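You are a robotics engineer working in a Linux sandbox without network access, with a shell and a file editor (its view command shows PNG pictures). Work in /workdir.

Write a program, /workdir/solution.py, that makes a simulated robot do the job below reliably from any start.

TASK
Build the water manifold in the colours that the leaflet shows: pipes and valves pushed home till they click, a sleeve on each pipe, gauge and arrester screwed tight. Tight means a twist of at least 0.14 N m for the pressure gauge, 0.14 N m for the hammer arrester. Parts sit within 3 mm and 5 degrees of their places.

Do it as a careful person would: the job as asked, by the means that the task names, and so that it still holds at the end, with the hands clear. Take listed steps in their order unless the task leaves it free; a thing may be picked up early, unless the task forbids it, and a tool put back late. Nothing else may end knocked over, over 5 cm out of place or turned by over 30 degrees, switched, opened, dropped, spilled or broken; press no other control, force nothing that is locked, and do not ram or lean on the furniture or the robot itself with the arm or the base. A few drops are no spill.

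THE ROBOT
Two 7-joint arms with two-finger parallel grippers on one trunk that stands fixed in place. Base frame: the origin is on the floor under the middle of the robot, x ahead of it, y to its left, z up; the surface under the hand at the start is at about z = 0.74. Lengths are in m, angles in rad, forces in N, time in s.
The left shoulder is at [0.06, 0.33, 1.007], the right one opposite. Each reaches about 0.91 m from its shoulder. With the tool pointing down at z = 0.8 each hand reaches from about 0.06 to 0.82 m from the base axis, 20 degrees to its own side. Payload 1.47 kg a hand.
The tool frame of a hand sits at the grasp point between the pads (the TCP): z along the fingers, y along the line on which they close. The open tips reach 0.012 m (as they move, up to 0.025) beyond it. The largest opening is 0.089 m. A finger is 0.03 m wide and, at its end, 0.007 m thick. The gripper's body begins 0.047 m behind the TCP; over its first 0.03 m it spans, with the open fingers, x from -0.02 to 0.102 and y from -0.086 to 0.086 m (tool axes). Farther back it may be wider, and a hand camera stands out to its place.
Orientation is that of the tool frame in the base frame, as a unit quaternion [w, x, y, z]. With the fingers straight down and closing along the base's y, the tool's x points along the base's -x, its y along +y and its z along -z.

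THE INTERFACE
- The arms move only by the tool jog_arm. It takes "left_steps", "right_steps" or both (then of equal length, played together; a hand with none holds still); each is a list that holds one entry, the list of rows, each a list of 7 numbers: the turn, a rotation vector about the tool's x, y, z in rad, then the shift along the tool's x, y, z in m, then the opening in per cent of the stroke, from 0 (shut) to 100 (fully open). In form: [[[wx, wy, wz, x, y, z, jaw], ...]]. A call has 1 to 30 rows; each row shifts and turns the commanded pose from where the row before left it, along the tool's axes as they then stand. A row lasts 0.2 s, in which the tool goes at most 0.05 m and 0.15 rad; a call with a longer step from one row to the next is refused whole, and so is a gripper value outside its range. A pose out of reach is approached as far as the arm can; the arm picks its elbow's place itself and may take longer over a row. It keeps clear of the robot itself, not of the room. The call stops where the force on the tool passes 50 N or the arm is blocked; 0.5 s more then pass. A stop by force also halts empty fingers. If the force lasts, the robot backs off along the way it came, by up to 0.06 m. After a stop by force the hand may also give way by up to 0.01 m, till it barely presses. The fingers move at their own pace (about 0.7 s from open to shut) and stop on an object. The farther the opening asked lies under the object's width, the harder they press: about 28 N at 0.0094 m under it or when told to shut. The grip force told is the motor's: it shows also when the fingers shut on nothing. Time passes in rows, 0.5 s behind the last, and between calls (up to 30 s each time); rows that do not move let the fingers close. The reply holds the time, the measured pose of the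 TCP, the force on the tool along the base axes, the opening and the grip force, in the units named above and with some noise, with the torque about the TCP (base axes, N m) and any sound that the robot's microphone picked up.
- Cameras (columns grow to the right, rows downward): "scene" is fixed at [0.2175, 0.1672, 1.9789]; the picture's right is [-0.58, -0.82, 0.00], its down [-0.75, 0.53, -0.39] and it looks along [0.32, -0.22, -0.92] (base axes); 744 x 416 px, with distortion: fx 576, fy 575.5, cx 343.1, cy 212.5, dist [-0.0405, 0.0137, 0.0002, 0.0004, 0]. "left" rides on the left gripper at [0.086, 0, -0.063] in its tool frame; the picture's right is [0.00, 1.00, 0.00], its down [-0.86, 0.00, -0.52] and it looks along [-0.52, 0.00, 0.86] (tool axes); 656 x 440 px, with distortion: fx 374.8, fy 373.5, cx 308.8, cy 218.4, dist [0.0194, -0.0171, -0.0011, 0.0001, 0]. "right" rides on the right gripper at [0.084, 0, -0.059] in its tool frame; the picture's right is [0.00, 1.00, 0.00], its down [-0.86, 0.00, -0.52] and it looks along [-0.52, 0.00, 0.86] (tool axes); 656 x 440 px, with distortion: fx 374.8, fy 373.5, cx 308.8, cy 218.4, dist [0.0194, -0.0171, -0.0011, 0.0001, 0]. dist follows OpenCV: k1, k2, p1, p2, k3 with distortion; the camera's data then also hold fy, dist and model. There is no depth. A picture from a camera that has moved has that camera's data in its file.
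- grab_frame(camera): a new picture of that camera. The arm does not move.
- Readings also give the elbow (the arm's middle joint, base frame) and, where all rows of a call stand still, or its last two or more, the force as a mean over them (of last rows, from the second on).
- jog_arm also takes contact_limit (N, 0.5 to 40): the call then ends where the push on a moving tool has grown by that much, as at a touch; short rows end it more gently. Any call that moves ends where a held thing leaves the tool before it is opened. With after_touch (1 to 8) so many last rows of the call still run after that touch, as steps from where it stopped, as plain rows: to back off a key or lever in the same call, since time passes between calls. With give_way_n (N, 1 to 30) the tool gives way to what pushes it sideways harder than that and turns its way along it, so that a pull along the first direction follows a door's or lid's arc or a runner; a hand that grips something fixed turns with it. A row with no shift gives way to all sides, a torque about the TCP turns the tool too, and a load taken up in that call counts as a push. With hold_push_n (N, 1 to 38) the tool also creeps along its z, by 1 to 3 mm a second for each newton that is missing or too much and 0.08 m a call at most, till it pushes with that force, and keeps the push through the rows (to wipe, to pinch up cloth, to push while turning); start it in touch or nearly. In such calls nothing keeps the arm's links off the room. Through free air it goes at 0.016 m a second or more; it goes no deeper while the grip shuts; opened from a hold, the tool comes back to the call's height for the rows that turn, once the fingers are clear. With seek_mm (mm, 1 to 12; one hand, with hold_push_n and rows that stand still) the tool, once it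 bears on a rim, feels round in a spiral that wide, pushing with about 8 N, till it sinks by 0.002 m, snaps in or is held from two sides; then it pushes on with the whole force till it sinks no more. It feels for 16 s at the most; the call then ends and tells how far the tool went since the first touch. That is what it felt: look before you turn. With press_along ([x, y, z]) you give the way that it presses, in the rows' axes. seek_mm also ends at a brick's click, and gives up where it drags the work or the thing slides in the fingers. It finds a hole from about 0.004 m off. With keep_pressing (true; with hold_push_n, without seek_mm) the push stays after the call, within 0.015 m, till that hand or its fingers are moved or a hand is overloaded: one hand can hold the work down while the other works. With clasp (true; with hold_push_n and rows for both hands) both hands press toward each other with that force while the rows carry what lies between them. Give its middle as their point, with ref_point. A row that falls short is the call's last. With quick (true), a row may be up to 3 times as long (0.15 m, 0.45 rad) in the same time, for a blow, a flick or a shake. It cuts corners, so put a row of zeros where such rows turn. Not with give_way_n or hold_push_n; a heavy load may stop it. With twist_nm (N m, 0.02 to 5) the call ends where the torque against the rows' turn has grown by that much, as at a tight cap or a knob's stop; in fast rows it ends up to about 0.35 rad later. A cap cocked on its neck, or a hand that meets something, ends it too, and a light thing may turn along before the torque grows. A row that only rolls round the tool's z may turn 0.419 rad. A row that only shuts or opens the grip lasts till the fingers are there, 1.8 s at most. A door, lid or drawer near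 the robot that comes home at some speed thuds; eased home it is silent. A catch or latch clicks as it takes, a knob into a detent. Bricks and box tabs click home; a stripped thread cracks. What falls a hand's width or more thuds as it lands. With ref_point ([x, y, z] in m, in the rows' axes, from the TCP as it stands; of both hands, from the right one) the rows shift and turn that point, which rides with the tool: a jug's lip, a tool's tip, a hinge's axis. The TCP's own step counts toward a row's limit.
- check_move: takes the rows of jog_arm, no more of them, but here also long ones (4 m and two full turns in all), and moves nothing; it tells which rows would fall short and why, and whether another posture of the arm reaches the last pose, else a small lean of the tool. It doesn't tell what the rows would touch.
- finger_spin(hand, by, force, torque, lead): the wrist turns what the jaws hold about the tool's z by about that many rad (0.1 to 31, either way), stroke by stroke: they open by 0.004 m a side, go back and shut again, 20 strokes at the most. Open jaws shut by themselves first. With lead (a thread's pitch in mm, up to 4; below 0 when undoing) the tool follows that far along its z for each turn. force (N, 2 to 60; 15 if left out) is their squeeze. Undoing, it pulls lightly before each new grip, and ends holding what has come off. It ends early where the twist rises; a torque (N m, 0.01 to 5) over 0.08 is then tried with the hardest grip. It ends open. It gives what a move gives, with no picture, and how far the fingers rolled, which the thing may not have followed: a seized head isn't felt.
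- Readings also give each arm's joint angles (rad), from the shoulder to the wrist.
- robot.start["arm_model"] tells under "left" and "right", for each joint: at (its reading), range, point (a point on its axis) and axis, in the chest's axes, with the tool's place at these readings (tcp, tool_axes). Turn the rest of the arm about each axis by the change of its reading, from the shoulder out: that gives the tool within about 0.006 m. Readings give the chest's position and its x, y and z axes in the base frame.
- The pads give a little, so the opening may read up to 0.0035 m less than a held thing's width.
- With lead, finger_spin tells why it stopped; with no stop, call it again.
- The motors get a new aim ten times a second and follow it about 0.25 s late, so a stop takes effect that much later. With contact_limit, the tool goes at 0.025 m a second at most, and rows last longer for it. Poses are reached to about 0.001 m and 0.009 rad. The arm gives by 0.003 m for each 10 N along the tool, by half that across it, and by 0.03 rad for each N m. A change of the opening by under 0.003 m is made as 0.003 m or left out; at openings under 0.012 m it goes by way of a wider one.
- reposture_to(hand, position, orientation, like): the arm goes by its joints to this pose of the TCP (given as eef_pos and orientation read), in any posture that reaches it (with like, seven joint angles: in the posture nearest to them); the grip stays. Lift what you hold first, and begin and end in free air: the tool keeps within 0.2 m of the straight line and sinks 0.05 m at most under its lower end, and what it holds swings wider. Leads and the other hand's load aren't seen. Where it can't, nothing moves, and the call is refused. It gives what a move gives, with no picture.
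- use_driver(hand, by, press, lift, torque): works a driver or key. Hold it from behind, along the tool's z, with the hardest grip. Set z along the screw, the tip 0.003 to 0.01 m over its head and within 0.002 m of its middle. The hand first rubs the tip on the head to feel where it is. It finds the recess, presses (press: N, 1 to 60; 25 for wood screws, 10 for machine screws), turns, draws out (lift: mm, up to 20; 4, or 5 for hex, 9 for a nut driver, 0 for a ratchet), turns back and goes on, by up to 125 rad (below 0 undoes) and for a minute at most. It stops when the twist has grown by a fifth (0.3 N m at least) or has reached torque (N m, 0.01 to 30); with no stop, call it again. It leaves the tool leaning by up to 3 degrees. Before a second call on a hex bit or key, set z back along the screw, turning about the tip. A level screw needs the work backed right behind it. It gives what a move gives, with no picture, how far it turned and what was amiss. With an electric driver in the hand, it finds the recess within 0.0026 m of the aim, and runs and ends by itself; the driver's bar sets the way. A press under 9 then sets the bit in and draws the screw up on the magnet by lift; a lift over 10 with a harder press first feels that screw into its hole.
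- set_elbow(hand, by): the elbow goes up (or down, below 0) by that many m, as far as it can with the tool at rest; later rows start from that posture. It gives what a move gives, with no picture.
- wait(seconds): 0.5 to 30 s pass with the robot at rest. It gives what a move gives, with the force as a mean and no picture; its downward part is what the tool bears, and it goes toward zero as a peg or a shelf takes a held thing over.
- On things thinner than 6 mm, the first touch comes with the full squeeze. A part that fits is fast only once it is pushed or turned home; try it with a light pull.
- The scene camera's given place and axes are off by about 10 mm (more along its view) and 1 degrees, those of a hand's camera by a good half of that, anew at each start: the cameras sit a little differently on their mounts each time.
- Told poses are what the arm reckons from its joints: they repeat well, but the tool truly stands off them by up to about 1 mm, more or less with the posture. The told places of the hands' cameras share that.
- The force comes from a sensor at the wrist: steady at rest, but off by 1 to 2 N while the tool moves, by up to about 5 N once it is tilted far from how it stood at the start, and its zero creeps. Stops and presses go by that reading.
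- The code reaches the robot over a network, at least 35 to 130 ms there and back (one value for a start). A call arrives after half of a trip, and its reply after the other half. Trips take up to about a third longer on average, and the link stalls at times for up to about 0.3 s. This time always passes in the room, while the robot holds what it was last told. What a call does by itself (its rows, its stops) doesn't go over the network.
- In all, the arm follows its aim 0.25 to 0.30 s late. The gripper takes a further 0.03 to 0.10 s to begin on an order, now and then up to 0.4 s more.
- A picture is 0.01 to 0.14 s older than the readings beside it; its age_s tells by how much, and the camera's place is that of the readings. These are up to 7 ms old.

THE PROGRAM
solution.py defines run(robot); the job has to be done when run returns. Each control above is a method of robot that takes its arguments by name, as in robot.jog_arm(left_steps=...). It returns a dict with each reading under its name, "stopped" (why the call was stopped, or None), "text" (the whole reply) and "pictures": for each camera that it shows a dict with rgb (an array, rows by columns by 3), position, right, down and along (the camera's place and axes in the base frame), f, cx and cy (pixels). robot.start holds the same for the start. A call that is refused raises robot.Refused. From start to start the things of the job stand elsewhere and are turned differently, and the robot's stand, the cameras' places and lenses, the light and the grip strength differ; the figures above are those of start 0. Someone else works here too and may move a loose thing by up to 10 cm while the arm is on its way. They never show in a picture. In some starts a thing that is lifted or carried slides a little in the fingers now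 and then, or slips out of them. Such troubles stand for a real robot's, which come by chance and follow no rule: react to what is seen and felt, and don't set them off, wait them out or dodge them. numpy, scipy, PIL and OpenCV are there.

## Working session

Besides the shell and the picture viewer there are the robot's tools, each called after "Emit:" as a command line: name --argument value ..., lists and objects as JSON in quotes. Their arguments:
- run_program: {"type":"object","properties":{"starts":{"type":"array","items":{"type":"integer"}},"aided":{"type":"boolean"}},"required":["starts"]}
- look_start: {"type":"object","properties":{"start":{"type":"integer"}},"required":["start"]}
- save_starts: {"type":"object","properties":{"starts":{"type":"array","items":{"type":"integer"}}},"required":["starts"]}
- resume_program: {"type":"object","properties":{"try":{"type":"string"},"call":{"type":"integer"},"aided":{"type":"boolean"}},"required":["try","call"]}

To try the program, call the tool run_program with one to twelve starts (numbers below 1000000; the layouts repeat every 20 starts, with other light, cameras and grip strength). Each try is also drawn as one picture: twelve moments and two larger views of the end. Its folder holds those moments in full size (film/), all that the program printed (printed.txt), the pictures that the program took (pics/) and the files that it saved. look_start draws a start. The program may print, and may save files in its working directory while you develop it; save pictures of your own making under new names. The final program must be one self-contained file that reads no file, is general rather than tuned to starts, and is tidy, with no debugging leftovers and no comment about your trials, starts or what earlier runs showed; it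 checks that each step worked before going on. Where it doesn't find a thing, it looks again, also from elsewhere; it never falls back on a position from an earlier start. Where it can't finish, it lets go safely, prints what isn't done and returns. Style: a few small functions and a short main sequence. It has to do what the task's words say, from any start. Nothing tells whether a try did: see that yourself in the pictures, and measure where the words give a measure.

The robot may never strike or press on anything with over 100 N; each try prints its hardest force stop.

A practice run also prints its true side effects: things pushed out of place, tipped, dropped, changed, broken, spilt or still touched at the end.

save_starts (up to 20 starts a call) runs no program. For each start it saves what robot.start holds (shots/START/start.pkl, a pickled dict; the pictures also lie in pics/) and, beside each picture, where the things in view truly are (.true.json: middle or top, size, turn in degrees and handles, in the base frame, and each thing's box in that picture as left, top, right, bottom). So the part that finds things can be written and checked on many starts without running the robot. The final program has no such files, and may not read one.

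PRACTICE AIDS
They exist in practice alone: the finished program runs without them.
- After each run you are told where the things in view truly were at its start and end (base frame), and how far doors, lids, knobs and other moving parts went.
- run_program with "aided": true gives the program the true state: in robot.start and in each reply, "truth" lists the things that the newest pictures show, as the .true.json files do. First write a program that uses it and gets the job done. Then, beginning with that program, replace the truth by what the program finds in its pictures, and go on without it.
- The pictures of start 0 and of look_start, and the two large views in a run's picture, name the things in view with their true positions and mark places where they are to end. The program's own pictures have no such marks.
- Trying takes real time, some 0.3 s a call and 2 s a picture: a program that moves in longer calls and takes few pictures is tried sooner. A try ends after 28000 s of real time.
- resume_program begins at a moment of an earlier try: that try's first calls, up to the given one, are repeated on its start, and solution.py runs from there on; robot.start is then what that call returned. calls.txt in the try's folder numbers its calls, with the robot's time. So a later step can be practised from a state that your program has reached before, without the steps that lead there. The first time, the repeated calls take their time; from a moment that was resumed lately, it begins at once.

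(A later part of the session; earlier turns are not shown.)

```bash
cd /workdir/src; cat a_base.py b_arm.py c_picture.py
```

```text
"""Builds the water manifold shown on the leaflet.

The hand cameras are calibrated on the bench, and every thing is found by fitting its shape to
their pictures. Each part is then looked at again, taken, stood upright in a free spot where that
is needed, fitted and checked.
"""
import itertools
from collections import namedtuple
from functools import cache, cached_property, partial

import cv2
import numpy as np
from scipy.optimize import least_squares
from scipy.spatial.transform import Rotation

TABLE = 0.74
STROKE = 0.089
UP = np.array([0.0, 0.0, 1.0])
RAD = np.pi / 180

# Ranges of hue, saturation and brightness, in pictures that are balanced to a grey bench.
PALETTE = {
    "red": (-25, 15, 0.28, 2, 0.15, 3), "orange": (14, 32, 0.35, 2, 0.2, 3), "copper": (12, 30, 0.22, 2, 0.15, 3),
    "brass": (34, 62, 0.33, 2, 0.12, 3), "yellow": (46, 70, 0.35, 2, 0.2, 3), "green": (95, 175, 0.18, 2, 0.1, 3),
    "blue": (205, 250, 0.32, 2, 0.15, 3), "white": (185, 260, 0.06, 0.3, 0.5, 3),
    "grey": (185, 260, 0.07, 0.35, 0.15, 3), "black": (-90, 450, -1, 0.35, -1, 0.5), "wood": (20, 52, 0.09, 0.45, 0.4, 3),
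    "shade": (-90, 450, -1, 2, -1, 0.9)}
MATERIALS = [*PALETTE, "any"]


class Setback(Exception):
    """A step did not work out and has to be tried anew."""


# ---------------------------------------------------------------- geometry

def unit(v):
    v = np.asarray(v, float)
    return v / np.maximum(np.linalg.norm(v, axis=-1, keepdims=True), 1e-12)


def frame(place=(0, 0, 0), turn=(0, 0, 0)):
    """Poses as 4 x 4 matrices, from their places and rotation vectors."""
    place, turn = np.broadcast_arrays(np.asarray(place, float), np.asarray(turn, float))
    pose = np.tile(np.eye(4), (*place.shape[:-1], 1, 1))
    pose[..., :3, :3] = Rotation.from_rotvec(turn.reshape(-1, 3).copy()).as_matrix().reshape(*turn.shape, 3)
    pose[..., :3, 3] = place
    return pose


def along(axis, amounts):
    return np.multiply.outer(amounts, np.eye(3)[axis])


def turn_of(matrix):
    return Rotation.from_matrix(matrix[..., :3, :3]).as_rotvec()


def carry(pose, points):
    """Points (N x 3) given in one or many poses, in the frame that holds those poses."""
    return points @ np.swapaxes(pose[..., :3, :3], -1, -2) + pose[..., None, :3, 3]


def raised(pose, height):
    return frame(along(2, height)) @ pose


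def gap(a, b):
    return float(np.linalg.norm(a[:3, 3] - b[:3, 3]))


def heading(v):
    return np.arctan2(v[..., 1], v[..., 0])


def leaning(yaw, lean, place=(0, 0, 0)):
    """The tool pointing down, its camera toward yaw, then swung up toward yaw by lean."""
    return frame(place, along(2, yaw)) @ frame(turn=along(1, -lean)) @ frame(turn=(np.pi, 0, 0))


def finger_reach(opening):
    """How far the finger tips stand beyond the TCP: they swing on links."""
    return np.sqrt(0.055 ** 2 - (opening / 2 - 0.009) ** 2) - 0.0304


# ---------------------------------------------------------------- arms

class Chain:
    """The kinematics of one arm, for many postures at once."""
    EASY = np.array([0, 0, 0, 1.7, 0, 1.0, 0])
    PULL = np.array([0.0, 0.02, 0.3, 0.02, 0.08, 0.02, 0.05])

    def __init__(self, start, hand):
        model = start["arm_model"][hand]
        chest = frame(start["chest position"], turn_of(np.transpose(start["chest axes"])))
        self.at, self.range = np.array(model["at"]), np.array(model["range"])
        self.points = carry(chest, np.array(model["point"]))
        self.axes = unit(np.array(model["axis"]) @ chest[:3, :3].T)
        self.tool = chest @ frame(model["tcp"], turn_of(np.transpose(model["tool_axes"])))
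        self.cross = [np.cross(np.eye(3), axis) for axis in self.axes]
        self.sense = np.sign(self.axes[0, 2])

    def forward(self, joints):
        """The tool's poses, and a point on and the direction of every joint's axis."""
        link = np.tile(np.eye(4), (len(joints), 1, 1))
        points, axes = [], []
        for j, cross in enumerate(self.cross):
            points.append(link[:, :3, :3] @ self.points[j] + link[:, :3, 3])
            axes.append(link[:, :3, :3] @ self.axes[j])
            angle = (joints[:, j] - self.at[j])[:, None, None]
            link[:, :3, :3] = link[:, :3, :3] @ (np.eye(3) + np.sin(angle) * cross
                                                 + (1 - np.cos(angle)) * cross @ cross)
            link[:, :3, 3] = points[-1] - link[:, :3, :3] @ self.points[j]
        return link @ self.tool, np.stack(points, 1), np.stack(axes, 1)

    def follow(self, poses, joints, rounds=20, ease=0):
        """The postures near `joints` that reach the poses, and which of them do."""
        for k in range(rounds):
            tool, points, axes = self.forward(joints)
            miss = np.hstack([poses[:, :3, 3] - tool[:, :3, 3],
                              0.25 * turn_of(poses[:, :3, :3] @ tool[:, :3, :3].transpose(0, 2, 1))])
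            rates = np.concatenate([np.cross(axes, tool[:, None, :3, 3] - points), 0.25 * axes], 2)
            jacobian = rates.transpose(0, 2, 1)
            inverse = rates @ np.linalg.inv(jacobian @ rates + (2e-3 if k < rounds - 10 else 1e-4) * np.eye(6))
            drift = (k < ease) * 2 * self.PULL * (self.EASY - joints)
            step = drift + (inverse @ (miss[..., None] - jacobian @ drift[..., None]))[..., 0]
            step /= np.maximum(1, np.abs(step).max(1, keepdims=True) / 0.4)
            joints = np.clip(joints + step, self.range[:, 0] + 0.12, self.range[:, 1] - 0.12)
        return joints, np.linalg.norm(miss, axis=1) < 4e-4

    def solve(self, poses):
        """An elbow-up posture for each pose and its strain, which is infinite out of reach."""
        away = poses[:, :3, 3] - 0.2 * poses[:, :3, 2] - self.points[0]
        bearing = np.arctan2(away[:, 1], away[:, 0])
        roll = bearing - np.arctan2(-poses[:, 0, 1], poses[:, 1, 1]) - np.pi
        guess = np.tile(self.EASY, (len(poses), 1))
        guess[:, 0] = self.sense * bearing
        guess[:, 6] = self.sense * ((roll + np.pi) % (2 * np.pi) - np.pi)
        joints, reached = self.follow(poses, guess, rounds=40, ease=25)
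        return joints, np.where(reached, self.strain(joints), np.inf)

    def strain(self, joints):
        room = np.minimum(joints - self.range[:, 0], self.range[:, 1] - joints)
        return (((joints - self.EASY) ** 2 * self.PULL).sum(1) + 6 * (np.maximum(0, 0.6 - room) ** 2).sum(1)
                + 3 * np.maximum(0, 0.9 - joints[:, 3]) ** 2 + 3 * np.maximum(0, 0.4 - np.abs(joints[:, 5])) ** 2)


class Arm:
    """One arm with its hand and camera. It keeps the pose that was last commanded."""

    def __init__(self, robot, hand):
        self.robot, self.hand = robot, hand
        self.side = 1 if hand == "left" else -1
        self.chain = Chain(robot.start, hand)
        self.rest = self.chain.solve(leaning(0, 0.3, (0.33, 0.48 * self.side, 1.1))[None])[0][0]
        self.mount_error, self.bench_colour = np.zeros(6), None
        self.held, self.grip, self.told = None, None, ""
        self.read(robot.start)
        self.aim, self.jaw = self.pose, self.opening

    def read(self, reply):
        w, x, y, z = reply[self.hand + "_orientation"]
        self.pose = frame(reply[self.hand + "_eef_pos"], Rotation.from_quat([x, y, z, w]).as_rotvec())
        self.joints = np.array(reply[self.hand + "_joint angles"])
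        self.force = np.array(reply[self.hand + "_wrist_force"])
        self.opening = reply[self.hand + "_opening"]
        self.stopped = reply["stopped"]
        self.told += reply["text"]

    def call(self, control, **arguments):
        """Works a control of the robot and notices when a held part is gone."""
        try:
            self.read(getattr(self.robot, control)(**arguments))
        except self.robot.Refused as refusal:
            raise Setback(f"the robot refused: {refusal}")
        if self.held and self.opening < 0.006:
            self.aim, self.held.pose, self.held = self.pose, None, None
            raise Setback("it slipped out of the fingers")

    def jog(self, steps, **options):
        jaw = float(np.clip(100 * self.jaw / STROKE, 0, 100))
        self.call("jog_arm", **{self.hand + "_steps": [[[*map(float, step), jaw] for step in steps]]}, **options)

    def move(self, goal, step=0.025, settle=0, **options):
        """Goes straight to the goal; tells whether it got there without a stop."""
        turn = turn_of(np.linalg.inv(self.aim) @ goal)
        count = int(max(1, np.ceil(gap(self.aim, goal) / step), np.ceil(np.linalg.norm(turn) / 0.1)))
        shift = self.aim[:3, :3].T @ (goal[:3, 3] - self.aim[:3, 3]) / count
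        steps = [[*turn / count, *shift @ frame(turn=turn * k / count)[:3, :3]] for k in range(count)]
        steps += [np.zeros(6)] * settle
        for k in range(0, len(steps), 30):
            self.jog(steps[k:k + 30], **options)
            if self.stopped:
                break
        arrived = not self.stopped and gap(self.pose, goal) < 0.004
        self.aim = goal if arrived else self.pose
        return arrived

    def repose(self, joints):
        """Goes to a posture by a straight line in joint space."""
        goal = self.chain.forward(joints[None])[0][0]
        x, y, z, w = Rotation.from_matrix(goal[:3, :3]).as_quat().tolist()
        self.call("reposture_to", hand=self.hand, position=goal[:3, 3].tolist(), orientation=[w, x, y, z],
                  like=joints.tolist())
        self.aim = self.pose if self.stopped else goal
        if self.stopped:
            raise Setback("the arm was stopped on its way")

    def push(self, force, rows=10, **options):
        """Presses straight down."""
        self.jog(np.zeros((rows, 6)), hold_push_n=force, press_along=(-self.pose[2, :3]).tolist(), **options)
        self.aim = raised(self.pose, -0.0003 * max(0, self.force[2]))

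    def set_jaw(self, opening):
        self.jaw = opening
        self.jog([np.zeros(6)])

    def look(self):
        self.jog([np.zeros(6)])
        return Picture(self.robot.grab_frame(camera=self.hand)["pictures"][self.hand], self)


# ---------------------------------------------------------------- pictures

class Picture:
    """A hand camera's picture without distortion, and where it was taken from."""

    def __init__(self, shot, arm):
        self.arm, self.tool, self.opening, self.known = arm, arm.pose, arm.opening, []
        self.lens = np.array([[shot["f"], 0, shot["cx"]], [0, shot["fy"], shot["cy"]], [0, 0, 1]])
        self.rgb = cv2.undistort(shot["rgb"], self.lens, np.array(shot["dist"], float))
        self.told = frame(shot["position"], turn_of(np.transpose([shot["right"], shot["down"], shot["along"]])))

    @property
    def camera(self):
        return self.told @ frame(self.arm.mount_error[:3], self.arm.mount_error[3:])

    def project(self, points):
        """The pixels of points in the base frame, and their depths."""
        camera = self.camera
        local = (points - camera[:3, 3]) @ (camera[:3, :3] @ self.lens.T)
        depth = np.maximum(local[..., 2], 1e-3)
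        return local[..., :2] / depth[..., None], depth

    def rays(self, pixels):
        return unit(np.column_stack([pixels, np.ones(len(pixels))]) @ np.linalg.inv(self.lens).T)

    def on_plane(self, pixels, height):
        camera = self.camera
        rays = self.rays(pixels) @ camera[:3, :3].T
        return camera[:3, 3] + rays * ((height - camera[2, 3]) / np.minimum(rays[:, 2:], -0.05))

    @cached_property
    def evidence(self):
        """For each material, how much each pixel speaks for (up to 100) or against it."""
        colours = np.float32(cv2.GaussianBlur(np.float32(self.rgb), (0, 0), 0.6) / self.arm.bench_colour)
        hue, saturation, brightness = cv2.split(cv2.cvtColor(colours, cv2.COLOR_RGB2HSV))
        values = np.array([(hue + 45) % 360 - 45, saturation, brightness])
        maps = np.zeros((len(MATERIALS), *hue.shape), np.int8)
        for layer, ranges in zip(maps, np.reshape([*PALETTE.values()], (-1, 3, 2, 1, 1))):
            inside = np.minimum(values - ranges[:, 0], ranges[:, 1] - values) * [[[30]], [[3000]], [[1200]]]
            layer[:] = np.clip(inside.min(0), -100, 100)
        blue, grey = maps[MATERIALS.index("blue")], maps[MATERIALS.index("grey")]
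        blue[(blue < 0) & (grey > 0)] = 0
        return maps

    @cached_property
    def depth(self):
        """How far the view is free of the fingers and of the things that were accounted for."""
        depth = np.full(self.rgb.shape[:2], -1, np.float32)
        depth[3:-3, 3:-3] = 9
        for prism in finger_shape(self.opening).prisms:
            self.draw(prism, self.tool, depth)
        return depth

    def draw(self, prism, pose, depth):
        """Enters a prism in the depth map; gives the pixels that it covers, with a margin."""
        pixels, depths = self.project(carry(pose, np.vstack([prism.low, prism.high])))
        mask = np.zeros(depth.shape, np.uint8)
        if depths.min() > 0.005:
            hull = cv2.convexHull(np.int32(np.round(pixels)))
            v, u = np.nonzero(cv2.fillConvexPoly(mask, hull, 1))
            rays, eye = self.rays(np.column_stack([u, v])), np.linalg.inv(pose) @ self.camera
            depth[v, u] = np.minimum(depth[v, u], prism.entry(eye[:3, 3], rays @ eye[:3, :3].T) * rays[:, 2])
            cv2.polylines(mask, [hull], True, 1, 7)
        return np.nonzero(mask)

    def account_for(self, thing):
        """Lets a known thing hide what is behind it and claim the pixels that look like it."""
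        if thing.pose is not None and thing not in self.known:
            self.known.append(thing)
            claimed = np.zeros(self.depth.shape, bool)
            for prism in thing.shape.prisms:
                inside = self.draw(prism, thing.pose, self.depth)
                kin = [MATERIALS.index(name) for name in (prism.material, *["white"] * (prism.material == "blue"))]
                claimed[inside] |= self.evidence[(kin, *np.array(inside)[..., None])].max(1) > -50
            self.evidence[:, claimed] = np.minimum(self.evidence[:, claimed], 0)

    def index(self, pixels):
        height, width = self.rgb.shape[:2]
        return (np.int32(np.clip(pixels[..., 1] + 0.5, 0, height - 1)),
                np.int32(np.clip(pixels[..., 0] + 0.5, 0, width - 1)))


def matched_rays(pictures):
    """Marks that show in two pictures: the two told camera poses and the two rays of each."""
    finder, marks, pairs = cv2.SIFT_create(contrastThreshold=0.008, enable_precise_upscale=True), [], []
    for picture in pictures:
        grey = cv2.cvtColor(picture.rgb, cv2.COLOR_RGB2GRAY)
        lit = cv2.erode(np.uint8(cv2.blur(grey, (7, 7)) > 0.4 * np.median(grey)), np.ones((9, 9)))
        spots, looks = finder.detectAndCompute(grey, lit)
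        pixels = np.array([spot.pt for spot in spots])
        marks.append((picture, picture.rays(pixels), picture.on_plane(pixels, TABLE), looks))
    for (one, rays_a, spots_a, looks_a), (two, rays_b, spots_b, looks_b) in itertools.combinations(marks, 2):
        near = np.uint8(np.linalg.norm(spots_a[:, None] - spots_b, axis=2) < 0.05)
        for match in cv2.BFMatcher().knnMatch(looks_a, looks_b, k=2, mask=near):
            if len(match) == 2 and match[0].distance < 0.7 * match[1].distance:
                pairs.append((one.told, two.told, rays_a[match[0].queryIdx], rays_b[match[0].trainIdx]))
    return [np.array(column) for column in zip(*pairs)]


def calibrate(arm, pictures):
    """Finds how the camera sits on its mount: rays to one mark must meet, most of them on the bench."""
    poses_a, poses_b, rays_a, rays_b = matched_rays(pictures)

    def misses(error, bench_weight):
        first, second = (poses @ frame(error[:3], error[3:]) for poses in (poses_a, poses_b))
        a, b = (first[:, :3, :3] @ rays_a[..., None])[..., 0], (second[:, :3, :3] @ rays_b[..., None])[..., 0]
        base, normal = second[:, :3, 3] - first[:, :3, 3], np.cross(a, b)
        sine = np.linalg.norm(normal, axis=1)
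        height = first[:, 2, 3] + a[:, 2] * (np.cross(base, b) * normal).sum(1) / sine ** 2
        return 1000 * np.concatenate([(unit(normal) * base).sum(1), bench_weight * sine * (height - TABLE)])

    for scale, bench_weight in ((3, 0), (1, 0), (1, 1), (0.4, 1)):
        arm.mount_error = least_squares(misses, arm.mount_error, loss="cauchy", f_scale=scale,
                                        x_scale=0.01, args=(bench_weight,)).x
    arm.bench_colour = np.median(np.vstack([picture.rgb[:280:4, ::4] for picture in pictures]), axis=(0, 1))
```

```bash
cd /workdir/src; cat d_shape.py e_models.py
```

```text
# ---------------------------------------------------------------- shapes

class Prism:
    """A prism along the z of `pose`, given in mm; with many sides it is a cylinder."""

    def __init__(self, material, radius, low, high, sides=24, at=(0, 0, 0), turn=(0, 0, 0), weight=1.0):
        self.material, self.sides, self.weight = material, sides, weight
        self.pose = frame(np.array(at) / 1000, np.array(turn) * RAD)
        angles = 2 * np.pi * np.arange(sides) / sides
        flats = np.column_stack([np.cos(angles), np.sin(angles)])
        ring = (flats + np.roll(flats, 1, 0)) / (1 + np.cos(angles[1])) * radius
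        self.low, self.high = (carry(self.pose, np.column_stack([ring, np.full(sides, z)]) / 1000) for z in (low, high))
        self.normals = np.vstack([np.column_stack([flats, 0 * angles]), -UP, UP]) @ self.pose[:3, :3].T
        self.offsets = (self.normals * np.vstack([self.low, self.low[0], self.high[0]])).sum(1)

    def entry(self, origins, ways):
        """How many `ways` from its origin each ray enters; infinite where it misses."""
        slope, depth = ways @ self.normals.T + 1e-12, self.offsets - origins @ self.normals.T
        enter = np.where(slope < 0, depth / slope, -np.inf).max(-1)
        return np.where(enter < np.where(slope > 0, depth / slope, np.inf).min(-1), enter, np.inf)

    def skin(self, grain):
        """Rows of point, normal and area, spread over the faces."""
        rows = []
        for k in range(self.sides):
            across, upward = self.low[(k + 1) % self.sides] - self.low[k], self.high[k] - self.low[k]
            points = (self.low[k] + spread(across, grain)[:, None] + spread(upward, grain)).reshape(-1, 3)
            area = np.linalg.norm(np.cross(across, upward)) / len(points)
            rows += [[*point, *self.normals[k], area] for point in points]
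        sizes = np.ptp(self.low @ self.pose[:3, :3], axis=0)[:2, None] * self.pose[:3, :2].T
        grid = (spread(sizes[0], grain)[:, None] + spread(sizes[1], grain) - sizes.sum(0) / 2).reshape(-1, 3)
        area = np.linalg.norm(np.cross(*sizes)) / len(grid)
        for ring, normal in ((self.low, self.normals[-2]), (self.high, self.normals[-1])):
            points = grid + ring.mean(0)
            rows += [[*point, *normal, area] for point in points if np.all(self.normals @ point < self.offsets + 1e-6)]
        return np.array(rows) * [1, 1, 1, 1, 1, 1, self.weight]

    def edges(self, grain):
        """Rows of point, direction, the normals of the two faces that meet, and whether they meet sharply."""
        rows = []
        for k, side in enumerate(self.normals[:-2]):
            after = (k + 1) % self.sides
            for a, b, other, sharp in ((self.low[k], self.low[after], self.normals[-2], True),
                                       (self.high[k], self.high[after], self.normals[-1], True),
                                       (self.low[k], self.high[k], self.normals[k - 1], self.sides == 4)):
                rows += [[*point, *unit(b - a), *side, *other, sharp] for point in a + spread(b - a, grain)]
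        return np.array(rows)


def spread(span, grain):
    count = int(np.ceil(np.linalg.norm(span) / grain))
    return (np.arange(count)[:, None] + 0.5) / count * span


class Shape:
    """A rigid thing made of prisms."""
    SIGHTS = unit([[np.cos(2.4 * k) * np.sqrt(1 - z * z), np.sin(2.4 * k) * np.sqrt(1 - z * z), z]
                   for k, z in enumerate(np.linspace(-0.995, 0.995, 200))])

    def __init__(self, prisms, grain=0.003):
        self.prisms, self.grain = prisms, grain
        self.corners = np.vstack([ring for prism in prisms for ring in (prism.low, prism.high)])

    def hidden(self, points, ways):
        """Whether the shape itself stands between the points and an eye that lies `ways` from them."""
        start = points + 20 * ways
        return np.any([prism.entry(start, -ways) < 20 - 5e-5 for prism in self.prisms], axis=0)

    def gather(self, sample):
        rows = [(sample(prism, self.grain), MATERIALS.index(prism.material)) for prism in self.prisms]
        return np.vstack([r for r, _ in rows]), np.concatenate([np.full(len(r), m) for r, m in rows])

    @cached_property
    def skin(self):
        return self.gather(Prism.skin)

    @cached_property
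    def edges(self):
        return self.gather(Prism.edges)

    @cached_property
    def shown(self):
        """For each line of sight, the areas (mm2) of those points of the skin that are not hidden."""
        rows = self.skin[0]
        shown = np.float32(self.SIGHTS @ rows[:, 3:6].T > 0) * rows[:, 6] * 1e6
        for areas, sight in zip(shown, self.SIGHTS):
            areas[areas > 0] *= ~self.hidden(rows[areas > 0, :3], sight)
        return shown

    def outline(self, eye):
        """The visible edges: their points, directions, and materials."""
        rows, materials = self.edges
        ways = unit(eye - rows[:, :3])
        first, second = (ways * rows[:, 6:9]).sum(1) > 0, (ways * rows[:, 9:12]).sum(1) > 0
        keep = np.flatnonzero((first != second) | (first & (rows[:, 12] > 0)))
        keep = keep[~self.hidden(rows[keep, :3] + 2e-4 * ways[keep], ways[keep])]
        return rows[keep, :3], rows[keep, 3:6], materials[keep]


BARS, PORTS, THREAD = {"red": 45, "blue": -45}, (90, 30, -30), -105


def pipe_shape(colour):
    return Shape([Prism(colour, 8, -45, 45), Prism("white", 7.9, -45.1, 45.1), Prism("any", 5.2, -45.2, 45.2)])


def sleeve_shape(colour):
    pale = colour == "white"
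    return Shape([Prism(colour, 11.5, -10, 9.9, weight=0.25 if pale else 1), Prism(colour, 11.5, 9.9, 10),
                  Prism("shade" if pale else colour, 8.6, -10.1, 10.1, weight=0.6)], grain=0.002)


def valve_shape(colour):
    return Shape([Prism("brass", 13.5, -32, 32), Prism("any", 12.3, -35, 35), Prism(colour, 9, 34, 35.3, weight=3),
                  Prism("any", 8.5, -35.1, -34), Prism("brass", 3.5, 12, 21, 12, turn=(0, -90, 0)),
                  Prism(colour, 4.5, -18, 18, 12, at=(-24.5, 0, 0), weight=2)])


def gauge_shape(_):
    return Shape([Prism("brass", 6.6, -34, -23), Prism("brass", 8.5, -23, -10), Prism("black", 25, -10, 10),
                  Prism("white", 23.5, 9, 10.3), Prism("grey", 24.8, -10.1, -9)])


def arrester_shape(_):
    return Shape([Prism("brass", 6.6, -52, -41), Prism("brass", 11.5, -41, -31), Prism("copper", 11, -31, -22),
                  Prism("copper", 13, -22, 52)])


def port_shape(colour, at=(0, 0, 0)):
    return Shape([Prism("brass", 13, 50, 79, at=at), Prism(colour, 12.5, 79, 84, at=at), Prism("any", 9.5, 83, 84.1, at=at)],
                 grain=0.002)


def thread_shape(_, at=(0, 0, 0)):
    return Shape([Prism("brass", 11.2, 50, 72, at=at), Prism("any", 7.3, 71, 72.1, at=at)], grain=0.002)


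def board_shape(_):
    prisms = [Prism("wood", (85, 170), 0, 12, 4), Prism("red", (10, 30), 11, 12.2, 4, at=(3, 30, 0)),
              Prism("blue", (10, 30), 11, 12.2, 4, at=(-73, 30, 0))]
    prisms += [Prism("grey", (75, 9), 12, 22, 4, at=(0, y, 0)) for y in (122, -68)]
    for colour, x in BARS.items():
        bar = dict(at=(x, 0, 39), turn=(-90, 0, 0))
        prisms += [Prism("brass", 16, -128, 138, **bar), Prism("brass", 18, -138, -128, **bar),
                   Prism("brass", 20, 138, 157, **bar), Prism(colour, 14.5, 157, 168, **bar),
                   Prism(colour, 17.5, 114, 130, **bar), Prism(colour, 17.5, -76, -60, **bar)]
        prisms += thread_shape(None, (x, THREAD, 0)).prisms
        prisms += [prism for y in PORTS for prism in port_shape(colour, (x, y, 0)).prisms]
    return Shape(prisms, grain=0.008)


def rack_shape(_):
    return Shape([Prism("wood", (58, 108), 0, 30, 4)], grain=0.008)


def on_leaflet(right, up):
    """A point of the leaflet's face, in mm."""
    return up * np.sin(30 * RAD), -right, 2 + up * np.cos(30 * RAD)


def leaflet_shape(_):
    def patch(material, right, up, size, front):
        return Prism(material, size, front - 1, front, 4, at=on_leaflet(right, up), turn=(0, -60, 0))
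    drawings = [patch("any", right, up, (22, 42), 0.1) for right in (-135, 0, 135) for up in (40, 128, 216)]
    return Shape([patch("white", 0, 150, (150, 211.5), 0), patch("any", 0, 150, (150, 211.5), -1), *drawings,
                  patch("any", 135, 45.2, (30.8, 61.5), 0.2), Prism("any", (90, 222), 0, 1, 4, at=(95, 0, 0))], grain=0.008)


def finger_shape(opening):
    tip, half = 1000 * finger_reach(opening), 500 * opening
    return Shape([Prism("black", (15.5, thick / 2), tip - back, tip - front, 4, at=(0, side * (half + thick / 2), 0))
                  for side in (1, -1) for thick, front, back in ((7.5, 0, 14), (14, 14, 40), (24, 40, 55), (45, 55, 75))],
                 grain=0.004)


# For each kind: its shape, the material that gives it away, and the ways it rests (tilt, roll about its axis).
KINDS = {
    "board": (board_shape, "blue", [(0, 0)]),
    "leaflet": (leaflet_shape, "white", [(0, 0)]),
    "rack": (rack_shape, "wood", [(0, 0)]),
    "port": (port_shape, None, [(0, 0)]),
    "thread": (thread_shape, "brass", [(0, 0)]),
    "pipe": (pipe_shape, None, [(0, 0), (90, 0)]),
    "gauge": (gauge_shape, "black", [(0, 0), (52, 0), (90, 0), (180, 0)]),
    "arrester": (arrester_shape, "copper", [(0, 0), (90, 0), (180, 0)]),
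    "valve": (valve_shape, None, [(0, 0), (90, 20), (90, 160), (180, 0)]),
    "sleeve": (sleeve_shape, None, [(0, 0), (90, 0)])}

# For each kind of part, the heights of its middle over the bench: where it meets its socket,
# where it ends going in freely, and where it is home.
FITS = {"gauge": (0.106, 0.1006, 0.095), "arrester": (0.124, 0.119, 0.1134), "pipe": (0.129, 0.1075, 0.106),
        "sleeve": (0.161, 0.101, 0.095), "valve": (0.186, 0.1645, 0.163)}
SCREWED = ("gauge", "arrester")
```

```bash
cd /workdir/src; cat f_fit.py g_things.py
```

```text
# ---------------------------------------------------------------- fitting shapes to pictures

DICE = np.random.default_rng(0)


def nudged(poses, steps):
    """Poses shifted and turned about their own origins, along the base axes."""
    result = frame(turn=steps[..., 3:]) @ poses
    result[..., :3, 3] = poses[..., :3, 3] + steps[..., :3]
    return result


def support(shape, poses, pictures, count=400):
    """For each pose: the pixels that agree with the pictures less those that don't, and all that show it."""
    rows, materials = shape.skin
    some = np.flatnonzero((materials != MATERIALS.index("any")) & shape.shown.any(0))
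    stride = max(1, len(some) / count)
    some = some[np.int32(np.arange(0, len(some) - 0.5, stride))]
    points, normals, shown = rows[some, :3], rows[some, 3:6], shape.shown[:, some] * stride
    placed, (gain, seen) = carry(poses, points), np.zeros((2, len(poses)))
    for picture in pictures:
        near = np.flatnonzero(np.all(np.abs(picture.project(poses[:, :3, 3])[0] - picture.lens[:2, 2]) < 520, axis=1))
        eyes = ((picture.camera[:3, 3] - poses[near, None, :3, 3]) @ poses[near, :3, :3])[:, 0]
        pixels, depths = picture.project(placed[near])
        v, u = picture.index(pixels)
        facing = np.maximum(0, eyes @ normals.T - (points * normals).sum(1)) * (depths < picture.depth[v, u] + 0.003)
        areas = shown[np.argmax(eyes @ shape.SIGHTS.T, axis=1)] * facing * 0.14 / np.maximum(depths, 0.03) ** 3
        gain[near] += (areas * picture.evidence[materials[some], v, u]).sum(1) / 100
        seen[near] += areas.sum(1)
    return gain, seen


def search(shape, poses, pictures, play):
    """The best pose near any of those given; the rows of `play` are the likely shifts and turns."""
    poses = poses[np.argsort(-support(shape, poses, pictures, 120)[0])]
    for keep, scale in ((24, 1), (12, 0.7), (6, 0.5), (3, 0.3), (2, 0.2), (1, 0.1)):
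        poses = poses[:keep]
        steps = DICE.normal(size=(len(poses), 240 // max(len(poses), 2), 6)) @ play * scale
        steps[:, 0] = 0
        tried = nudged(poses[:, None], steps)
        gains = support(shape, tried.reshape(-1, 4, 4), pictures)[0].reshape(tried.shape[:2])
        poses = tried[np.arange(len(poses)), gains.argmax(1)][np.argsort(-gains.max(1))]
    return poses[0]


def edge_offsets(shape, pose, picture, span):
    """Points of the outline, their normals in the picture, how far along these (px) an edge shows, and how clearly."""
    points, ways, materials = shape.outline((np.linalg.inv(pose) @ picture.camera)[:3, 3])
    pixels, depths = picture.project(carry(pose, points))
    run = picture.project(carry(pose, points + 1e-4 * ways))[0] - pixels
    normals = unit(run[:, ::-1] * (1, -1))
    reach = np.clip(span * picture.lens[0, 0] / np.median(depths), 1.2, 12)
    steps = np.arange(-np.ceil(reach) - 3, np.ceil(reach) + 3.1, 0.5)
    lines = np.float32(pixels[:, None] + steps[:, None] * normals[:, None])
    colours = cv2.remap(np.float32(picture.rgb), lines, None, cv2.INTER_LINEAR) / picture.arm.bench_colour
    change = np.linalg.norm(colours[:, 4:] - colours[:, :-4], axis=2)
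    v, u = picture.index(lines)
    own = picture.evidence[materials[:, None], v, u]
    fits = 0.6 + 0.004 * np.maximum(own[:, 8:], own[:, :-8])
    before, peak, after = change[:, 1:-3], change[:, 2:-2], change[:, 3:-1]
    worth = (peak > before) * (peak >= after) * np.sqrt(peak) * fits * np.exp(-(steps[4:-4] / reach) ** 2)
    best = np.arange(len(points)), worth.argmax(1)
    offsets = steps[4:-4][best[1]] + 0.25 * ((after - before) / np.maximum(2 * peak - before - after, 1e-6))[best]
    free = (depths < picture.depth[v, u][:, np.abs(steps) <= 3].min(1) + 0.004) & (worth[best] > 0.1)
    clarity = np.minimum(worth[best] / 0.5, 1) ** 2 * np.linalg.norm(run, axis=1) * depths / 0.0375
    return points, normals, offsets, clarity * free


def polish(shape, pose, pictures, play, spans=(0.003, 0.002, 0.001, 0.001)):
    """Moves the pose, as far as `play` lets it, till the shape's outline lies on the pictures' edges."""
    step = np.zeros(6)
    for span in spans:
        now = nudged(pose, step @ play)
        probes = nudged(pose, (step + 0.01 * np.eye(6)) @ play)
        rates, offsets, weights = [], [], []
        for picture in pictures:
            points, normals, offset, clarity = edge_offsets(shape, now, picture, span)
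            moved = picture.project(carry(probes, points))[0] - picture.project(carry(now, points))[0]
            rates, offsets, weights = rates + [100 * (moved * normals).sum(2).T], offsets + [offset], weights + [clarity]
        rates, offsets, weights = np.vstack(rates), np.concatenate(offsets), np.concatenate(weights)
        change = np.zeros(6)
        for scale in (400 * span, 0.8, 0.5):
            weighted = rates.T * weights * 0.2 / (1 + ((offsets - rates @ change) / (0.3 + scale)) ** 2)
            change = np.linalg.solve(weighted @ rates + np.eye(6), weighted @ offsets - step)
        step += change
    return nudged(pose, step @ play)


# ---------------------------------------------------------------- things on the bench

CELL, CORNER, CELLS = 0.0015, np.array([0.15, -0.81]), (700, 1080)
SLIDING = np.diag([0.004, 0.004, 0, 0, 0, 0.12])
LOOSE = np.diag([0.004, 0.004, 0.004, 0.2, 0.2, 0.2])


def cells(points):
    index = np.int32(np.clip((points[..., :2] - CORNER) / CELL + 0.5, 0, np.subtract(CELLS, 1)))
    return index[..., 0], index[..., 1]


def on_bench(points):
    return (points[..., 0] > 0.28) & (points[..., 0] < 1.02) & (np.abs(points[..., 1]) < 0.66)


@cache
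def shape_of(kind, colour):
    return KINDS[kind][0](colour)


class Thing:
    """A thing of the job and its pose, as far as that is known."""

    def __init__(self, kind, colour=None, pose=None):
        self.kind, self.colour, self.shape = kind, colour, shape_of(kind, colour)
        self.key = MATERIALS.index(colour or KINDS[kind][1])
        self.rests = np.array([frame(turn=(tilt * RAD, 0, 0)) @ frame(turn=roll * RAD * UP) for tilt, roll in KINDS[kind][2]])
        self.pose, self.drawn = pose, None
        self.home, self.socket, self.needs, self.fitted = None, None, None, False

    def __str__(self):
        return f"{self.colour or ''} {self.kind}".strip()

    def patches(self):
        """The heights of its upper side, piece by piece, as windows of the bench's grid."""
        if self.drawn is None or self.drawn[0] is not self.pose:
            back, patches = np.linalg.inv(self.pose), []
            for prism in self.shape.prisms:
                rows, columns = cells(carry(self.pose, np.vstack([prism.low, prism.high])))
                window = np.s_[rows.min():rows.max() + 1, columns.min():columns.max() + 1]
                sky = np.dstack([np.mgrid[window].transpose(1, 2, 0) * CELL + CORNER, 2 + 0 * np.mgrid[window][0]])
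                patches.append((window, 2 - prism.entry(carry(back, sky), -back[:3, 2])))
            self.drawn = self.pose, patches
        return self.drawn[1]

    def match(self, pictures):
        """How well the pictures bear out its pose, from -1 to 1; 0 where they don't show it."""
        gain, seen = support(self.shape, self.pose[None], pictures)
        return gain[0] / (seen[0] + 0.1 * self.shape.shown[:, self.shape.skin[1] == self.key].sum(1).mean())

    def refine(self, pictures, play):
        """Improves its pose; tells how well it matches then."""
        starts = [self.pose] + [self.pose @ frame(turn=(np.pi, 0, 0))] * (self.kind == "valve")
        self.pose = search(self.shape, np.array(starts), pictures, play)
        showing = [picture for picture in pictures if self.match([picture]) > 0.05]
        if showing:
            self.pose = polish(self.shape, self.pose, showing, play)
        return self.match(pictures)


def relief(things):
    """A map of heights over the bench."""
    heights = np.full(CELLS, TABLE, np.float32)
    for thing in things:
        for window, patch in thing.patches() if thing.pose is not None else ():
            heights[window] = np.maximum(heights[window], patch)
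    return heights


def guesses(thing, pictures, floor, near, within, count=3000):
    """Resting poses that put the thing's telling material where some picture shows that material."""
    sightings = []
    for picture in pictures:
        v, u = np.nonzero((picture.evidence[thing.key] > 50) & (picture.depth > 0.13))
        spots = picture.on_plane(np.column_stack([u, v]), TABLE + 0.02)
        sightings += [np.hstack([spots, picture.camera[:3, 3] - spots])[on_bench(spots)]]
    sightings = np.vstack(sightings)
    if not len(sightings):
        return sightings
    spots, ways = np.split(DICE.choice(sightings, 2 * count), 2, axis=1)
    yaws = DICE.uniform(-1, 1, (2 * count, 1)) * (0.5 if thing.kind == "leaflet" else np.pi)
    poses = nudged(DICE.choice(thing.rests, 2 * count), yaws * np.eye(6)[5])
    marks = carry(poses, DICE.choice(thing.shape.skin[0][thing.shape.skin[1] == thing.key, :3], (2 * count, 1)))[:, 0]
    lowest = carry(poses, thing.shape.corners)[..., 2].min(1)
    level = TABLE + DICE.choice([0, 0, 0.012, 0.03], 2 * count)
    lowest += 0.022 * (thing.kind == "pipe") * (level > TABLE + 0.02) * poses[:, 2, 2]
    poses[:, :3, 3] = spots - marks + ways * ((level - lowest + marks[:, 2] - spots[:, 2]) / ways[:, 2])[:, None]
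    keep = (np.abs(floor[cells(poses[:, :3, 3])] - level) < 0.002) & on_bench(poses[:, :3, 3])
    return poses[keep & (np.linalg.norm(poses[:, :2, 3] - near[:2], axis=1) < within)]


def locate(thing, pictures, others, near=np.zeros(2), within=2.0):
    """Finds the thing among what the others don't account for; tells how well it matches there."""
    for picture, other in itertools.product(pictures, others):
        picture.account_for(other)
    poses = guesses(thing, pictures, relief([other for other in others if other.kind in ("board", "rack")]), near, within)
    if not len(poses):
        return -1
    thing.pose = search(thing.shape, poses, pictures, SLIDING * (3 if thing.kind in ("board", "leaflet", "rack") else 1))
    match, resting = thing.refine(pictures, SLIDING), thing.pose
    if thing.kind in FITS and thing.refine(pictures, LOOSE) < match + 0.12:
        thing.pose = resting
    return thing.match(pictures)
```

```bash
cd /workdir/src; cat h_room.py i_plan.py
```

```text
# ---------------------------------------------------------------- room for the hand

# Balls that cover the hand (x, y, z, radius) and points on the fingers (x, outward, behind the tip).
PALM = np.array([*[(x, y, -55, 13) for x in (-12, 12) for y in (-40, -20, 0, 20, 40)], (0, -30, -80, 32), (0, 30, -80, 32),
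                 (0, -15, -112, 46), (0, 15, -112, 46), (0, 0, -155, 50), (0, 0, -200, 50), (0, 0, -250, 55),
                 (90, 0, -78, 32), (60, 0, -115, 22)]) / 1000
FINGERS = np.array([(x, side * out, back, 1) for side in (1, -1) for x in (-15, -7.5, 0, 7.5, 15) for out, back in
                    ((0.01, 0), (7.5, 0), (7.5, 7), (0.01, 14), (14, 14), (14, 27), (24, 40), (45, 55), (45, 70))]) / 1000


def hand_balls(tools, openings, widths):
    """The hand at many poses; the finger tips are taken as far out as they get when they close to the widths."""
    balls = np.tile(np.vstack([FINGERS, PALM]), (len(tools), 1, 1))
    balls[:, :len(FINGERS), 1] += np.sign(FINGERS[:, 1]) * np.reshape(openings, (-1, 1)) / 2
    balls[:, :len(FINGERS), 2] = finger_reach(np.reshape(widths, (-1, 1))) - FINGERS[:, 2]
    balls[..., :3] = carry(tools, balls[..., :3])
    return balls


def forearm_balls(arm, joints):
    points = arm.chain.forward(joints)[1]
    centres = points[:, 5:6] + np.array([[0], [0.25], [0.5], [0.75]]) * (points[:, 3:4] - points[:, 5:6])
    return np.dstack([centres, np.full(centres.shape[:2], 0.072)])


class Room:
    """The free room over the bench, from maps of the greatest height within growing distances."""
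    REACHES = np.array([0, 1, 2, 3, 4, 6, 8, 11, 15, 20, 26, 34, 44, 56, 66])

    def __init__(self, things):
        heights, layers = relief(things), []
        heights[heights < TABLE + 1e-4] = 0
        for reach in range(self.REACHES[-1] + 1):
            layers += [heights] * (reach in self.REACHES)
            heights = cv2.dilate(heights, cv2.getStructuringElement((cv2.MORPH_CROSS, cv2.MORPH_RECT)[reach % 2], (3, 3)))
        self.layers, self.inner = np.dstack(layers), np.float32([0, *(self.REACHES[:-1] + 0.5) * CELL])

    def distance(self, points):
        above = np.maximum(0, np.float32(points[..., 2:3]) - self.layers[cells(points)])
        return np.minimum(np.sqrt((above ** 2 + self.inner ** 2).min(-1)), self.REACHES[-1] * CELL)

    def slack(self, arm, balls):
        """How far each set of balls stays from the things, the arm's own foot and the other arm at rest."""
        foot = np.linalg.norm(balls[..., :2] - arm.chain.points[0, :2], axis=-1) - 0.08
        other = np.maximum(arm.side * balls[..., 1] + 0.36, balls[..., 0] - 0.52)
        return (np.minimum(self.distance(balls), np.minimum(foot, other)) - balls[..., 3]).min(-1)

    def leeway(self, arm, joints):
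        """The slack of the whole arm with what it holds, the bench included, in many postures."""
        tools = arm.chain.forward(joints)[0]
        balls = [hand_balls(tools, arm.opening if arm.held else STROKE, 0.02), forearm_balls(arm, joints)]
        if arm.held:
            skin = arm.held.shape.skin[0]
            points = carry(tools @ np.linalg.inv(arm.grip), skin[::len(skin) // 80, :3])
            balls.append(np.dstack([points, np.zeros(points.shape[:2])]))
        balls = np.hstack(balls)
        return np.minimum(self.slack(arm, balls), (balls[..., 2] - balls[..., 3]).min(1) - TABLE)

    def rate(self, arm, tools, openings, widths):
        """For each pose of the tool: how awkward it is (infinite if it can't be taken), and the posture."""
        costs, joints = np.full(len(tools), np.inf), np.zeros((len(tools), 7))
        wrists = tools[:, :3, 3] - 0.25 * tools[:, :3, 2]
        some = np.flatnonzero((tools[:, 2, 2] < -0.3) & (np.linalg.norm(wrists - arm.chain.points[0], axis=1) < 0.75))
        balls = hand_balls(tools[some], *(np.broadcast_to(size, len(tools))[some] for size in (openings, widths)))
        slack = np.where((balls[..., 2] - balls[..., 3]).min(1) > TABLE, self.slack(arm, balls), -1)
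        some, slack = some[slack > 0], slack[slack > 0]
        if len(some):
            joints[some], strain = arm.chain.solve(tools[some])
            slack = np.minimum(slack, self.slack(arm, forearm_balls(arm, joints[some])))
            lifts = arm.chain.follow(raised(tools[some], 0.05), joints[some], rounds=12)[1]
            costs[some] = np.where(lifts & (slack > 0), strain + 2.5 * np.exp(-np.abs(slack) / 0.004), np.inf)
        return costs, joints

    def spots(self, near, count=5):
        """Free places on the front of the bench, apart from each other."""
        grid = np.array([(x, y, TABLE) for x in np.arange(0.39, 0.66, 0.015) for y in np.arange(-0.45, 0.46, 0.015)])
        free = self.distance(grid)
        worth = np.where(free > 0.045, free - 0.05 * np.abs(grid[:, 1] - near) - 0.15 * np.abs(grid[:, 0] - 0.43), -np.inf)
        spots = []
        while len(spots) < count and np.isfinite(worth.max()):
            spots.append(grid[worth.argmax()])
            worth[np.linalg.norm(grid - spots[-1], axis=1) < 0.08] = -np.inf
        return np.reshape(spots, (-1, 3))


def overhead(arm, room, tool, joints, least):
    """The lowest pose straight over the tool's where the hand is free, and its posture."""
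    tools = raised(tool, least + np.arange(0, 0.2, 0.01))
    postures, reached = arm.chain.follow(tools, np.tile(joints, (len(tools), 1)))
    best = np.argmax(np.where(reached, np.minimum(room.leeway(arm, postures), 0.014), -1))
    return tools[best], postures[best]


def rise(arm, room, least=0.0):
    arm.move(overhead(arm, room, arm.pose, arm.joints, least)[0], step=0.02)


def between(a, b, step):
    return np.linspace(a, b, int(np.ceil(np.abs(b - a).max() / step + 1e-6)) + 1)[1:]


def travel(arm, room, goal):
    """Goes to a posture on the lowest way that is free."""
    lifts = np.array([0, 0.03, 0.06, 0.1, 0.15, 0.22])
    over_start, over_goal = (arm.chain.follow(raised(arm.chain.forward(end[None])[0], lifts), np.tile(end, (len(lifts), 1)))[0]
                             for end in (arm.joints, goal))
    pairs = sorted(itertools.product(range(len(lifts)), repeat=2), key=lambda pair: sum(pair) + max(pair))
    needed = min(0.012, room.leeway(arm, np.array([arm.joints, goal])).min() - 0.002)
    for detour, (a, b) in itertools.product(([], [arm.rest]), pairs):
        way = [arm.joints, *[over_start[a]] * (a > 0), *detour, *[over_goal[b]] * (b > 0), goal]
        if room.leeway(arm, np.vstack([between(*leg, 0.02) for leg in itertools.pairwise(way)])).min() > needed:
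            for leg in itertools.pairwise(way):
                for posture in between(*leg, 1.2):
                    arm.repose(posture)
            return
    raise Setback("there is no free way")


# ---------------------------------------------------------------- choosing grasps and moves

# Where along its axis a part may be taken (mm): the best place standing, the best lying, and others.
HEIGHTS = {"pipe": (20, 0, -20), "sleeve": (0, 0), "valve": (12, 0, 27), "gauge": (0, 0, -20),
           "arrester": (32, 5, -12, -42)}
LEANS = np.array([0, 10, -10, 20, -20, 30, -30, 45, -45, 60, -60]) * RAD
RELEASE = 0.01

Grasps = namedtuple("Grasps", "grip width opening cost style")
Move = namedtuple("Move", "cost arm grip width opening pick put place final")


def standing(thing, pose):
    return pose[2, 2] > 0.97 or (thing.kind in ("pipe", "sleeve") and pose[2, 2] < -0.97)


def spans(thing, grips, margin):
    """Where, along the closing line, the part begins and ends between the pads; and how far it reaches back."""
    points = carry(np.linalg.inv(grips), thing.shape.skin[0][::3, :3])
    inside = (np.abs(points[..., 0]) < 0.015 + margin) & (points[..., 2] < 0.024 + margin)
    return (np.where(inside, points[..., 1], 1).min(1), np.where(inside, points[..., 1], -1).max(1),
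            np.where(np.abs(points[..., 0]) < 0.025, points[..., 2], 0).min(1))


def grasps(thing, pose):
    """Ways to close the fingers, on a level line, across the part's axis."""
    heights, on_end = np.array(HEIGHTS[thing.kind]) / 1000, abs(pose[2, 2]) > 0.97
    round_ = on_end and thing.kind != "valve"
    offsets = np.arange(0, 360, 15) if round_ else (0, 20, -20, 90, 160, 180, 200, 270) if on_end else (0, 180)
    yaw, lean, height, depth = (grid.ravel() for grid in np.meshgrid(
        np.array(offsets) * RAD, LEANS, np.unique(heights), (0.016,) if standing(thing, pose) else (0.016, 0.023)))
    pads = carry(pose, along(2, height))
    tools = leaning(heading(pose[:3, 0 if on_end else 2]) + yaw, lean, pads) @ frame(along(2, -depth))
    floor = carry(pose, thing.shape.corners)[:, 2].min()
    lift = np.maximum(0, max(floor, TABLE) + 0.0018 - (tools[:, 2, 3] - 0.0246 * np.cos(lean) - 0.015 * np.abs(np.sin(lean))))
    grips = np.linalg.inv(pose) @ raised(tools, lift)
    (low, high, back), (firm_low, firm_high, _) = spans(thing, grips, 0.002), spans(thing, grips, -0.001)
    grips, widths = grips @ frame(along(1, (low + high) / 2)), high - low
    grips = grips @ frame(along(2, 0.0246 - finger_reach(np.clip(widths, 0, STROKE))))
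    best = heights[0] * np.sign(pose[2, 2]) if standing(thing, pose) else heights[1]
    costs = 12 * np.abs(height - best) + 40 * (depth - 0.016) + 15 * lift + 0.4 * lean ** 2
    styles = np.unique(np.column_stack([yaw * (not round_), lean, height, depth]), axis=0, return_inverse=True)[1].ravel()
    keep = (back > -0.04) & (widths > 0) & (widths < firm_high - firm_low + 0.004)
    return Grasps(np.tile(grips[keep], (2, 1, 1)), np.tile(widths[keep], 2), np.add.outer((0.016, 0.007), widths[keep]).ravel(),
                  np.add.outer((0, 0.8), costs[keep]).ravel(), np.tile(styles[keep], 2))


class Planner:
    """Finds the moves that bring one part from where it is into its socket."""

    def __init__(self, arms, thing, room, whim=0.0):
        self.arms, self.thing, self.room, self.whim = arms, thing, room, whim

    def picks(self, pose):
        """For each arm, the best grasp of each style that it can take, and the postures for them."""
        options = grasps(self.thing, pose)
        for arm in self.arms:
            costs, joints = self.room.rate(arm, pose @ options.grip, options.opening, options.width)
            costs += options.cost + self.whim * DICE.random(len(costs))
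            order = np.argsort(costs)[:np.isfinite(costs).sum()]
            best = order[np.unique(options.style[order], return_index=True)[1]]
            yield arm, Grasps(*(column[best] for column in options._replace(cost=costs))), joints[best]

    def best_move(self, picks, places_for, final):
        """The cheapest pair of a grasp and one of the places that `places_for` gives for it."""
        best = Move(np.inf, *[None] * 8)
        for arm, options, joints in picks:
            places, extra = places_for(options.grip)
            some = np.argsort(options.cost + extra)[:min(20, np.isfinite(extra).sum())]
            if len(some):
                places = np.broadcast_to(places, (len(extra), *places.shape[-3:]))[some]
                widths = np.repeat(options.width[some], places.shape[1])
                costs, puts = self.room.rate(arm, (places @ options.grip[some, None]).reshape(-1, 4, 4), widths + RELEASE, widths)
                costs += np.repeat((options.cost + extra)[some], places.shape[1]) + self.whim * DICE.random(len(costs))
                k = costs.argmin()
                g = some[k // places.shape[1]]
                if costs[k] < best.cost:
                    best = Move(costs[k], arm, options.grip[g], options.width[g], options.opening[g], joints[g], puts[k],
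                                places.reshape(-1, 4, 4)[k], final)
        return best

    def upright(self, place, grips, yaws):
        """The part standing at a place, turned by the yaws; how far the tool leans there."""
        flip = (grips[:, 2, 2] > 0) * (self.thing.kind in ("pipe", "sleeve"))
        places = (place @ frame(turn=along(2, yaws))) @ frame(turn=along(0, np.pi * flip))[:, None]
        return places, np.arccos(np.clip(-(places[:, 0] @ grips)[:, 2, 2], -1, 1))

    def in_socket(self, grips):
        kind = self.thing.kind
        places, lean = self.upright(seat(self.thing, FITS[kind][1]), grips, np.arange(0, 1 if kind == "valve" else 360, 20) * RAD)
        extra = np.where(lean < (2 if kind in SCREWED else 47) * RAD, 2.5 * lean ** 2, np.inf)
        if kind == "valve":
            extra += np.where(np.abs(grips[:, 1, 1]) > 0.9, 0.25 * (grips[:, 0, 0] > 0), np.inf)
        return places, extra

    def stood_at(self, spot, grips):
        place = frame(spot - self.thing.shape.corners[:, 2].min() * UP)
        places, lean = self.upright(place, grips, np.arange(0, 360, 30) * RAD)
        return places, np.where(lean < 68 * RAD, 0.3 * lean ** 2, np.inf)

    def laid_at(self, spot, grips):
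        """The part lying at a spot with the fingers closing on a level line."""
        across = unit(grips[:, :3, 1] * (1, 1, 0))
        up = np.cross(UP, across)
        up *= np.where((up * grips[:, :3, 2]).sum(1) > 0, -1, 1)[:, None]
        lying = frame(turn=turn_of(np.stack([np.broadcast_to(UP, up.shape), np.cross(up, UP), up], 1)))
        lying = raised(lying, -carry(lying, self.thing.shape.corners)[..., 2].min(1))
        return frame(spot, along(2, np.arange(0, 360, 45) * RAD)) @ lying[:, None], np.zeros(len(grips))

    def plan(self, pose, stops=2, may_fit=True):
        """The first move of the best way, with at most so many stops on the bench; its cost is that of the whole way."""
        picks = list(self.picks(pose))
        best = self.best_move(picks if may_fit else [], self.in_socket, True)
        for places_for, further in ((self.stood_at, 0), (self.laid_at, 1))[:stops]:
            if best.cost > 2.5 + 3 * further:
                spots = self.room.spots(self.thing.socket.pose[1, 3])
                moves = sorted((self.best_move(picks, partial(places_for, spot), False) for spot in spots), key=lambda move: move.cost)
                for move in moves[:3]:
                    if move.cost + 1.5 < best.cost:
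                        total = move.cost + 1.2 + self.plan(move.place, further).cost
                        best = move._replace(cost=total) if total < best.cost else best
        return best


def seat(thing, height):
    """The part's pose over its socket, with its middle so high over the bench."""
    place = thing.home.copy()
    place[:3, 3] = *thing.socket.pose[:2, 3], TABLE + height
    return place
```

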